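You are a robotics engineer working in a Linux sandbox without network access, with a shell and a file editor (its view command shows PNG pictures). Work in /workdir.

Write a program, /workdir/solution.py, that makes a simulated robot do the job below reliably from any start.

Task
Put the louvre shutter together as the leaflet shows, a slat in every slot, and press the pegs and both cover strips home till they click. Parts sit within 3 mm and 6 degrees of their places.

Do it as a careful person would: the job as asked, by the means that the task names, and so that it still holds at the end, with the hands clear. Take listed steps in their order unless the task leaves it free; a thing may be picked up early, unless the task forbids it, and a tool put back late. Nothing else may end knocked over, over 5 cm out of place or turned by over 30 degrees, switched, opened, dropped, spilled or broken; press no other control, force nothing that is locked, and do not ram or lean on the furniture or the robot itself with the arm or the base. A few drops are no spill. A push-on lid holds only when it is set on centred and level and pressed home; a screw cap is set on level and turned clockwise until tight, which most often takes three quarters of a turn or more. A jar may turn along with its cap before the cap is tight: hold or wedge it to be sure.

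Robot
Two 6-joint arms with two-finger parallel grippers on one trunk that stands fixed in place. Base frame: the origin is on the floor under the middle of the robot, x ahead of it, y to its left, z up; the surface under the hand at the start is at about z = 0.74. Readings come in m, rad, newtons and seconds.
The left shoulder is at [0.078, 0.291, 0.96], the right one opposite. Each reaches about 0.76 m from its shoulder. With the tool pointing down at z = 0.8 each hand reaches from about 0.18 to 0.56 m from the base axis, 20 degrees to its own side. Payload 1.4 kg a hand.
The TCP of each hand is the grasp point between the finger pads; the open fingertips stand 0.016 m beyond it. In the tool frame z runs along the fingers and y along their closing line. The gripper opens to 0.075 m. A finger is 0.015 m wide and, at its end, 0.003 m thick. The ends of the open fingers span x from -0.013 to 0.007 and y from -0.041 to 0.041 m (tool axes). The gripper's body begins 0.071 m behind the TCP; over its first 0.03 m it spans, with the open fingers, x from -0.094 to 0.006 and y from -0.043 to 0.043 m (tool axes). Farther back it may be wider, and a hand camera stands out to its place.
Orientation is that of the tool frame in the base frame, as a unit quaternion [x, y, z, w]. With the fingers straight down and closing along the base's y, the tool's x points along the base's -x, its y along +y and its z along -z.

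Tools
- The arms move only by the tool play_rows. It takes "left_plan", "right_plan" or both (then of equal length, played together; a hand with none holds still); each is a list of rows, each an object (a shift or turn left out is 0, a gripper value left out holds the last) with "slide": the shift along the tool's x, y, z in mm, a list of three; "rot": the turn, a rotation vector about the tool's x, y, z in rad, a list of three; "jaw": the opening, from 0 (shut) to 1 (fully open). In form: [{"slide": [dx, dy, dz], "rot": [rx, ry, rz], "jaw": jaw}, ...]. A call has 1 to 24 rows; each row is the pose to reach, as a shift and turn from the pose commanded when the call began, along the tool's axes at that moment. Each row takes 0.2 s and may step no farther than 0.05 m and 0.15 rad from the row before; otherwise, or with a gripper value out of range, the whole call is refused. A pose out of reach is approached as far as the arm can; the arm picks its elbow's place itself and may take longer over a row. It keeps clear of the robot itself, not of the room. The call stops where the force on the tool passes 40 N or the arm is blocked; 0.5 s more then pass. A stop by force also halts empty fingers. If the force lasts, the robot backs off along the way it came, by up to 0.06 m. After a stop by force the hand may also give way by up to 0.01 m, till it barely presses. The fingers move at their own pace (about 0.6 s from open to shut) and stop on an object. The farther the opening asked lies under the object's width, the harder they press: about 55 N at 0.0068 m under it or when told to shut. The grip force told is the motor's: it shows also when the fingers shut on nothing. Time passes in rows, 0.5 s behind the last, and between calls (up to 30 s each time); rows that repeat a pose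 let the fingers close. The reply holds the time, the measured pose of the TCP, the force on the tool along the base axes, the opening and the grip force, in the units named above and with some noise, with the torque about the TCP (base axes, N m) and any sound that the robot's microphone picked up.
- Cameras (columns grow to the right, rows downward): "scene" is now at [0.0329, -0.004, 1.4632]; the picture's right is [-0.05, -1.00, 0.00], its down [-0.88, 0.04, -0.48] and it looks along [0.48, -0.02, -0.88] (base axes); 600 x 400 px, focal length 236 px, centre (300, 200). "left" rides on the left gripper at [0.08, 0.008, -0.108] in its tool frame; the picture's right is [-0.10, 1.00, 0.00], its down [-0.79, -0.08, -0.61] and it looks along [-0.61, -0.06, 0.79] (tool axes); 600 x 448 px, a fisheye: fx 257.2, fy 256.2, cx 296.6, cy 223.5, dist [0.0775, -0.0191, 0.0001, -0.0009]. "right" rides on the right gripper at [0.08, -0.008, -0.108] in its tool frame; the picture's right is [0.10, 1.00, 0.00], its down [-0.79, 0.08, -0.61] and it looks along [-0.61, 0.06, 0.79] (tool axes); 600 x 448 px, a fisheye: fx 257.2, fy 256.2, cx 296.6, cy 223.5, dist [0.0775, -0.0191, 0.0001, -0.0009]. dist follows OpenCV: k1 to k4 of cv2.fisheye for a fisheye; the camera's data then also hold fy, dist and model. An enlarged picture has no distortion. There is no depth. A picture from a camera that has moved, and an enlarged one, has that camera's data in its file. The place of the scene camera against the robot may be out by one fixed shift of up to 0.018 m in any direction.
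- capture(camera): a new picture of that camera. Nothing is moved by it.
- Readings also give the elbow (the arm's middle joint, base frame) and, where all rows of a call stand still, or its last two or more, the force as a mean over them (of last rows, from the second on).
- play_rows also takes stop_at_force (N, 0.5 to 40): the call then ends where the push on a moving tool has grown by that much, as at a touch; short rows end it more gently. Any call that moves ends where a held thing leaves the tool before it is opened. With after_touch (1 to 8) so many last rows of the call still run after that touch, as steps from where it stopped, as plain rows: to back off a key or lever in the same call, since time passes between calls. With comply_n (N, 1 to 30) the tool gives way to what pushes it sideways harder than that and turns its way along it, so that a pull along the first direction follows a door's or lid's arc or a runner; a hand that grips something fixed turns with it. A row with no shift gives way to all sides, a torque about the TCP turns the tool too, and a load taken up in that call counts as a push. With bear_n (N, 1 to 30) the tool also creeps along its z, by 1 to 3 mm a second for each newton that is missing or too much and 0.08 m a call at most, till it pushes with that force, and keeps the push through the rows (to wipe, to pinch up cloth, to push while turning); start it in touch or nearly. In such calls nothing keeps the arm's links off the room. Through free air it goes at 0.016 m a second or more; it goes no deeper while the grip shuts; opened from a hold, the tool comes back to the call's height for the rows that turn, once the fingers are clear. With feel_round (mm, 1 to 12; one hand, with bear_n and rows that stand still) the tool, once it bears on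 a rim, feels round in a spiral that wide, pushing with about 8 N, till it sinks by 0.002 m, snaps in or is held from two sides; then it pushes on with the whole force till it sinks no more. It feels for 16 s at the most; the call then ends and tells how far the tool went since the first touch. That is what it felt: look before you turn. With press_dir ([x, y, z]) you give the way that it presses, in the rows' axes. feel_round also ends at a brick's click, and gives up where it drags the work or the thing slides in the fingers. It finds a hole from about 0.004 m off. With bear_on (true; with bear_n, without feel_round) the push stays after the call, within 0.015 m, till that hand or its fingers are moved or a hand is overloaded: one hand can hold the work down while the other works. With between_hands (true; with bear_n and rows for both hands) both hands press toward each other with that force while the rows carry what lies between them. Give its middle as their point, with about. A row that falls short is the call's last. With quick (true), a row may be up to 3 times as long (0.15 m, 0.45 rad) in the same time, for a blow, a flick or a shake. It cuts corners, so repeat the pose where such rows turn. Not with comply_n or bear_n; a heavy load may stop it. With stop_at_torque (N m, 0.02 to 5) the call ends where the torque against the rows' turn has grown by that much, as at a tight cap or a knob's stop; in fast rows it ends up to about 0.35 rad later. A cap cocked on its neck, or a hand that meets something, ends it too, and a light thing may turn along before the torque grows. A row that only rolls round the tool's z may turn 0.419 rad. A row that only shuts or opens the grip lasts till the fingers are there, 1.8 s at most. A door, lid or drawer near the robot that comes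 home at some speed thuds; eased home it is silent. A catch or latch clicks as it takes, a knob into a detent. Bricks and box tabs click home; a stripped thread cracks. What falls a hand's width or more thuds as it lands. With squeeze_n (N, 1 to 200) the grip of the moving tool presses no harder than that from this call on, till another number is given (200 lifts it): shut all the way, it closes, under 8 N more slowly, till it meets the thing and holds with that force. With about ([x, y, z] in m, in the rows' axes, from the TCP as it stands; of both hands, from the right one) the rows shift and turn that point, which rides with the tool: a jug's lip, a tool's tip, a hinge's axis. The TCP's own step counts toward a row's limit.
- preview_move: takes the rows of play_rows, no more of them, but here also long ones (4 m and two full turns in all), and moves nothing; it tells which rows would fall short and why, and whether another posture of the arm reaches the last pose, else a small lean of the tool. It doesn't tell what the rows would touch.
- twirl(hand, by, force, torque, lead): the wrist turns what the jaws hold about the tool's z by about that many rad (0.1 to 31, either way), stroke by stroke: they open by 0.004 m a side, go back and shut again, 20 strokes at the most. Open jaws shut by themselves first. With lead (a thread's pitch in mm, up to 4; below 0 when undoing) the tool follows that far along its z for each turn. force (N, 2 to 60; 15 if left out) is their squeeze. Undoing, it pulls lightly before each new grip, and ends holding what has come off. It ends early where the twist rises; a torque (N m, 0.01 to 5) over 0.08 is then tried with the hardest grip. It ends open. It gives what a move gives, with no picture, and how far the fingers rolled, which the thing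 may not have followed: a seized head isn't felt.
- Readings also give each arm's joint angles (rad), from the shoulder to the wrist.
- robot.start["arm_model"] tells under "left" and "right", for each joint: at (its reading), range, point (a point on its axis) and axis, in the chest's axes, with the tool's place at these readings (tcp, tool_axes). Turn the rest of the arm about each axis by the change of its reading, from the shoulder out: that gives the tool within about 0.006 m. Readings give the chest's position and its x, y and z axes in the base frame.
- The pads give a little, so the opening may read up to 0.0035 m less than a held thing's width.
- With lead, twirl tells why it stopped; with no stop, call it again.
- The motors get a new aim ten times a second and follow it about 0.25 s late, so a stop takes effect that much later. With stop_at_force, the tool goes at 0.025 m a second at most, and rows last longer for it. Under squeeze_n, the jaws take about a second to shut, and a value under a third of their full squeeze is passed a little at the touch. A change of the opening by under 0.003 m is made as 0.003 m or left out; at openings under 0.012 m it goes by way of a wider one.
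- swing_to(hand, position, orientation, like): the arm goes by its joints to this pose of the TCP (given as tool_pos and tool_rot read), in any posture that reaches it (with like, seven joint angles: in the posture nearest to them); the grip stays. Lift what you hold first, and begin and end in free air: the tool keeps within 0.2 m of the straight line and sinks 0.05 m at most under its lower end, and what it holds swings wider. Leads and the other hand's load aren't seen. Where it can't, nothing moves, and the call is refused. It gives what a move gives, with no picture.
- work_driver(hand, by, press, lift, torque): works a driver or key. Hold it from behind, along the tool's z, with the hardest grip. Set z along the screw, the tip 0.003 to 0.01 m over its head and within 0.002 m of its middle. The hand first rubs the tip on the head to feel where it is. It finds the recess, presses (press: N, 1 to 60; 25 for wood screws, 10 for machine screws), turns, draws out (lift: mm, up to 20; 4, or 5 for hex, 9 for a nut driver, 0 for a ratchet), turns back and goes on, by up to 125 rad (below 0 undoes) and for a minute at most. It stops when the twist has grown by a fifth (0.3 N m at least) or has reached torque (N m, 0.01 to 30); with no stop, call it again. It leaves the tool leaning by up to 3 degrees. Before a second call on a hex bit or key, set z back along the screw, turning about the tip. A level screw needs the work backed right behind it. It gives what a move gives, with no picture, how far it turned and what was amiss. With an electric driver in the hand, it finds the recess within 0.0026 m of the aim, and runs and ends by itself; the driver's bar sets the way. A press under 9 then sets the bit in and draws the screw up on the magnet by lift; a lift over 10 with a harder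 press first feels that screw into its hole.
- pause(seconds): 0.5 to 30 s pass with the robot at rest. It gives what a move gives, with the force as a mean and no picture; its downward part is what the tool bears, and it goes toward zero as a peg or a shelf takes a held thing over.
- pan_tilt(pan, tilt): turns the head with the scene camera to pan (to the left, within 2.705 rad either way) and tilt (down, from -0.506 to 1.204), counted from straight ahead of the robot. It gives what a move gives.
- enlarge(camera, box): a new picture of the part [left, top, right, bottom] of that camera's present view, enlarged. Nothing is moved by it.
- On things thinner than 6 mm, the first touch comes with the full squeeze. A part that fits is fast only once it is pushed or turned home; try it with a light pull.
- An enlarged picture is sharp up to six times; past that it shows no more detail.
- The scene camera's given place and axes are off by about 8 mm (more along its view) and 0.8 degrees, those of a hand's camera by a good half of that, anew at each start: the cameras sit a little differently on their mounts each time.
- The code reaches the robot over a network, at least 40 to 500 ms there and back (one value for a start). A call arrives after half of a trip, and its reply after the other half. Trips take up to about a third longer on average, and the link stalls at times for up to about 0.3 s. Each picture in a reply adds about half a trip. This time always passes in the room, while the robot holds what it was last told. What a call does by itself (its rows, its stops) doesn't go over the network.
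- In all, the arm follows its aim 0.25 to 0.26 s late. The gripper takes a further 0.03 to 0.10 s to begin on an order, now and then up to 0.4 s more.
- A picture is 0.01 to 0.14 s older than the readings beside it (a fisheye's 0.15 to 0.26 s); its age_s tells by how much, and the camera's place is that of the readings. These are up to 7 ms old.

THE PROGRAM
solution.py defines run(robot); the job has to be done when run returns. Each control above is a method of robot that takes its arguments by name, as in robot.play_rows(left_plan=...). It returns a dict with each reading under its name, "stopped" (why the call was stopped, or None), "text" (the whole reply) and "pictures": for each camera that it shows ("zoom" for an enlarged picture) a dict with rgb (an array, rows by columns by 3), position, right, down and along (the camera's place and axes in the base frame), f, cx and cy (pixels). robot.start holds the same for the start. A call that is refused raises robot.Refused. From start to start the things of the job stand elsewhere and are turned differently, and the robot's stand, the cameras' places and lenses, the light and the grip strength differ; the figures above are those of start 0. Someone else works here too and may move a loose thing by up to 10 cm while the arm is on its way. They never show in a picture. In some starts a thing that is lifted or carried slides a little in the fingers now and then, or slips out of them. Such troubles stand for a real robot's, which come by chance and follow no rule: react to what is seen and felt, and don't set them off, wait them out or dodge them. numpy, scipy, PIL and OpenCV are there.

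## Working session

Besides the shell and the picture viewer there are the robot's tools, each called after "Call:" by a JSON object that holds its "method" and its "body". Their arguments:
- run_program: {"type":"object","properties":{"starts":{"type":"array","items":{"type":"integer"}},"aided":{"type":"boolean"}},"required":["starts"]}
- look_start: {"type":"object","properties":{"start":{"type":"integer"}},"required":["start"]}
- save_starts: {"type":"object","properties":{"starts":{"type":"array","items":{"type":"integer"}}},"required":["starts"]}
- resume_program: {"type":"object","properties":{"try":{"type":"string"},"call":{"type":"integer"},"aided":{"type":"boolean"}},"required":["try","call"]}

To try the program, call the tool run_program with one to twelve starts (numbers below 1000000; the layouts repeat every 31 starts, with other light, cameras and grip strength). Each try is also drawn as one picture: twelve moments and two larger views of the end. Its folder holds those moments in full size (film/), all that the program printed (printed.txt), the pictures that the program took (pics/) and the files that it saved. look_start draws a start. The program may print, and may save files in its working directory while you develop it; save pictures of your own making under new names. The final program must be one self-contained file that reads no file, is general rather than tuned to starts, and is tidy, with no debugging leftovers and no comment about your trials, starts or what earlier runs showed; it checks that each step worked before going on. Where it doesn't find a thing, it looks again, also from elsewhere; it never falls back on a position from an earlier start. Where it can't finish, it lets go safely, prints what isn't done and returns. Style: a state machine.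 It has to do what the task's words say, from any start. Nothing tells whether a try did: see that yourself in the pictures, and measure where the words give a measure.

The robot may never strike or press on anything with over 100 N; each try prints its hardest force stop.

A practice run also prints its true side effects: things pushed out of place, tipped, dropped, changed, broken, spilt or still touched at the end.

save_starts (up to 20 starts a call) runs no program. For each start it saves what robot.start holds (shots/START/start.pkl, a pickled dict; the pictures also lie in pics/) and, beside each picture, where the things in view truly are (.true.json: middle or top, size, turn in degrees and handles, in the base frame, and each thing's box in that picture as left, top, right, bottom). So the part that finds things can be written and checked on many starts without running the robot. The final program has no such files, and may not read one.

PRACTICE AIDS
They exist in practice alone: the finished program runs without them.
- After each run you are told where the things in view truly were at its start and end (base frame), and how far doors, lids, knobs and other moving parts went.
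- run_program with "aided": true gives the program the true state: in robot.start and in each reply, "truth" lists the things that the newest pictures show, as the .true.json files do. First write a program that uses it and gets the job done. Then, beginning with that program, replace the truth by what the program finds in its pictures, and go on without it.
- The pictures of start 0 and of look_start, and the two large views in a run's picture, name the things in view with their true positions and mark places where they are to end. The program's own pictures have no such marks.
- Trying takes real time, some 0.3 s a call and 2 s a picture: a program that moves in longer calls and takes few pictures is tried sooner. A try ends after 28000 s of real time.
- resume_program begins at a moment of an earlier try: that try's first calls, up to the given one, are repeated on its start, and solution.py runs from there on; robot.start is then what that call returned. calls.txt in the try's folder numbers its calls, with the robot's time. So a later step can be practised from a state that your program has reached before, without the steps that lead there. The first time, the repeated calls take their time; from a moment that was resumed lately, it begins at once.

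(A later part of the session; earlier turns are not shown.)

```bash
cd /workdir; cut -c1-250 runs/031_start3/out.txt
```

```text
left [0.4436 0.5718 1.6311 0.5336 0.8783 0.5915] 0.46364361441729046
right [0.249  0.4202 1.4966 0.9833 0.8162 0.3451] 0.41881957350802335
-0.785 0.006 -80 ['ok', 'ok']
-0.785 0.006 -60 ['ok', 'ok']
-0.785 0.006 -45 ['ok', 'ok']
-0.785 0.006 -30 ['ok', 'ok']
-0.785 0.006 -20 ['ok', 'ok']
-0.785 0.006 0 ['ok', 'ok']
-0.785 0.006 20 ['ok', 'ok']
-0.785 0.006 30 ['ok', 'ok']
-0.785 0.006 45 ['ok', 'ok']
-0.785 0.006 60 ['ok', 'ok']
-0.785 0.006 80 ['ok', 'ok']
every row is in reach
left [0.4436 0.5718 1.6311 0.5336 0.8783 0.5915] 0.46364361441729046
right [0.249  0.4202 1.4966 0.9833 0.8162 0.3451] 0.41881957350802335
-0.785 0.032 -80 ['ok', 'ok']
-0.785 0.032 -60 ['ok', 'ok']
-0.785 0.032 -45 ['ok', 'ok']
-0.785 0.032 -30 ['ok', 'ok']
-0.785 0.032 -20 ['ok', 'ok']
-0.785 0.032 0 ['ok', 'ok']
-0.785 0.032 20 ['ok', 'ok']
-0.785 0.032 30 ['ok', 'ok']
-0.785 0.032 45 ['ok', 'ok']
-0.785 0.032 60 ['ok', 'ok']
-0.785 0.032 80 ['ok', 'ok']
left [ 0.336   0.7916  2.0645 -1.0735  0.3431  1.371 ] 0.3081173460649914
right [ 0.0374  1.2086  1.8411 -2.5545  0.0787  2.6451] -1.018476919994502
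[16] SHORT ['arm can: row 3 (row 3: joint 4, 6 at its end (1 is at the shoulder); short by 0.022 m and 0.087 rad)']
-1.5 0.026 -80 [(69, 'joint 4, 6 at its end (1 is at the shoulder'), (69, 'joint 4, 6 at its end (1 is at the shoulder')]
-1.5 0.026 -60 [(69, 'joint 4, 6 at its end (1 is at the shoulder'), (69, 'joint 4, 6 at its end (1 is at the shoulder')]
-1.5 0.026 -45 [(69, 'joint 4, 6 at its end (1 is at the shoulder'), (69, 'joint 4, 6 at its end (1 is at the shoulder')]
-1.5 0.026 -30 [(69, 'joint 4, 6 at its end (1 is at the shoulder'), (69, 'joint 4, 6 at its end (1 is at the shoulder')]
-1.5 0.026 -20 [(69, 'joint 4, 6 at its end (1 is at the shoulder'), (69, 'joint 4, 6 at its end (1 is at the shoulder')]
-1.5 0.026 0 [(69, 'joint 4, 6 at its end (1 is at the shoulder'), (69, 'joint 4, 6 at its end (1 is at the shoulder')]
-1.5 0.026 20 [(69, 'joint 4, 6 at its end (1 is at the shoulder'), (69, 'joint 4, 6 at its end (1 is at the shoulder')]
-1.5 0.026 30 [(69, 'joint 4, 6 at its end (1 is at the shoulder'), (69, 'joint 4, 6 at its end (1 is at the shoulder')]
-1.5 0.026 45 [(69, 'joint 4, 6 at its end (1 is at the shoulder'), (69, 'joint 4, 6 at its end (1 is at the shoulder')]
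-1.5 0.026 60 [(69, 'joint 4, 6 at its end (1 is at the shoulder'), (69, 'joint 4, 6 at its end (1 is at the shoulder')]
-1.5 0.026 80 [(69, 'joint 4, 6 at its end (1 is at the shoulder'), (69, 'joint 4, 6 at its end (1 is at the shoulder')]
[17] SHORT ['arm can: row 18 (row 18: joint 4 at its end (1 is at the shoulder); short by 0.006 m and 0.035 rad)']
peg left 1.5707963267948966 -0.6 [0.4631 0.4461 1.8382 0.5606 1.0412 2.1149] -0.05591980728039614
peg left 1.5707963267948966 -0.785 [0.4188 0.4545 1.9549 0.3462 0.8688 2.1324] -0.07340936580672164
peg left 1.5707963267948966 -1.0 [0.3812 0.5023 2.0729 0.0412 0.6744 2.2091] -0.15009668343182891
peg left -1.5707963267948966 -0.6 [ 0.6194  0.4958  1.5608  0.7069  1.0931 -0.8583] 0.4402258456845293
  spin 0 [0.0618 0.4345 1.5717 1.0453 0.6028 0.1092] ok
  spin 1.5707963267948966 [ 0.1429  0.2221  1.7141  1.0001  0.6147 -1.3212] ok
  spin -1.5707963267948966 [-0.0039  0.3352  1.8628  0.9493  0.6     1.5639] ok
peg left -1.5707963267948966 -0.785 [ 0.5609  0.4284  1.7307  0.4939  0.9291 -0.8446] 0.4968356724882696
  spin 0 [0.1575 0.4117 1.416  1.1582 0.7973 0.221 ] ok
  spin 1.5707963267948966 [ 0.2656  0.2353  1.5322  1.1171  0.8195 -1.2034] ok
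  spin -1.5707963267948966 [0.0868 0.2579 1.7461 1.051  0.7888 1.6933] ok
peg left -1.5707963267948966 -1.0 [ 0.4957  0.3869  1.9115  0.2056  0.7374 -0.785 ] 0.5571221580000635
  spin 0 [0.2894 0.4729 1.1458 1.3417 1.0265 0.3401] ok
  spin 1.5707963267948966 [ 0.4202  0.3397  1.2427  1.303   1.0549 -1.0827] ok
  spin -1.5707963267948966 [0.2228 0.2527 1.5422 1.2057 1.0158 1.8338] ok
```

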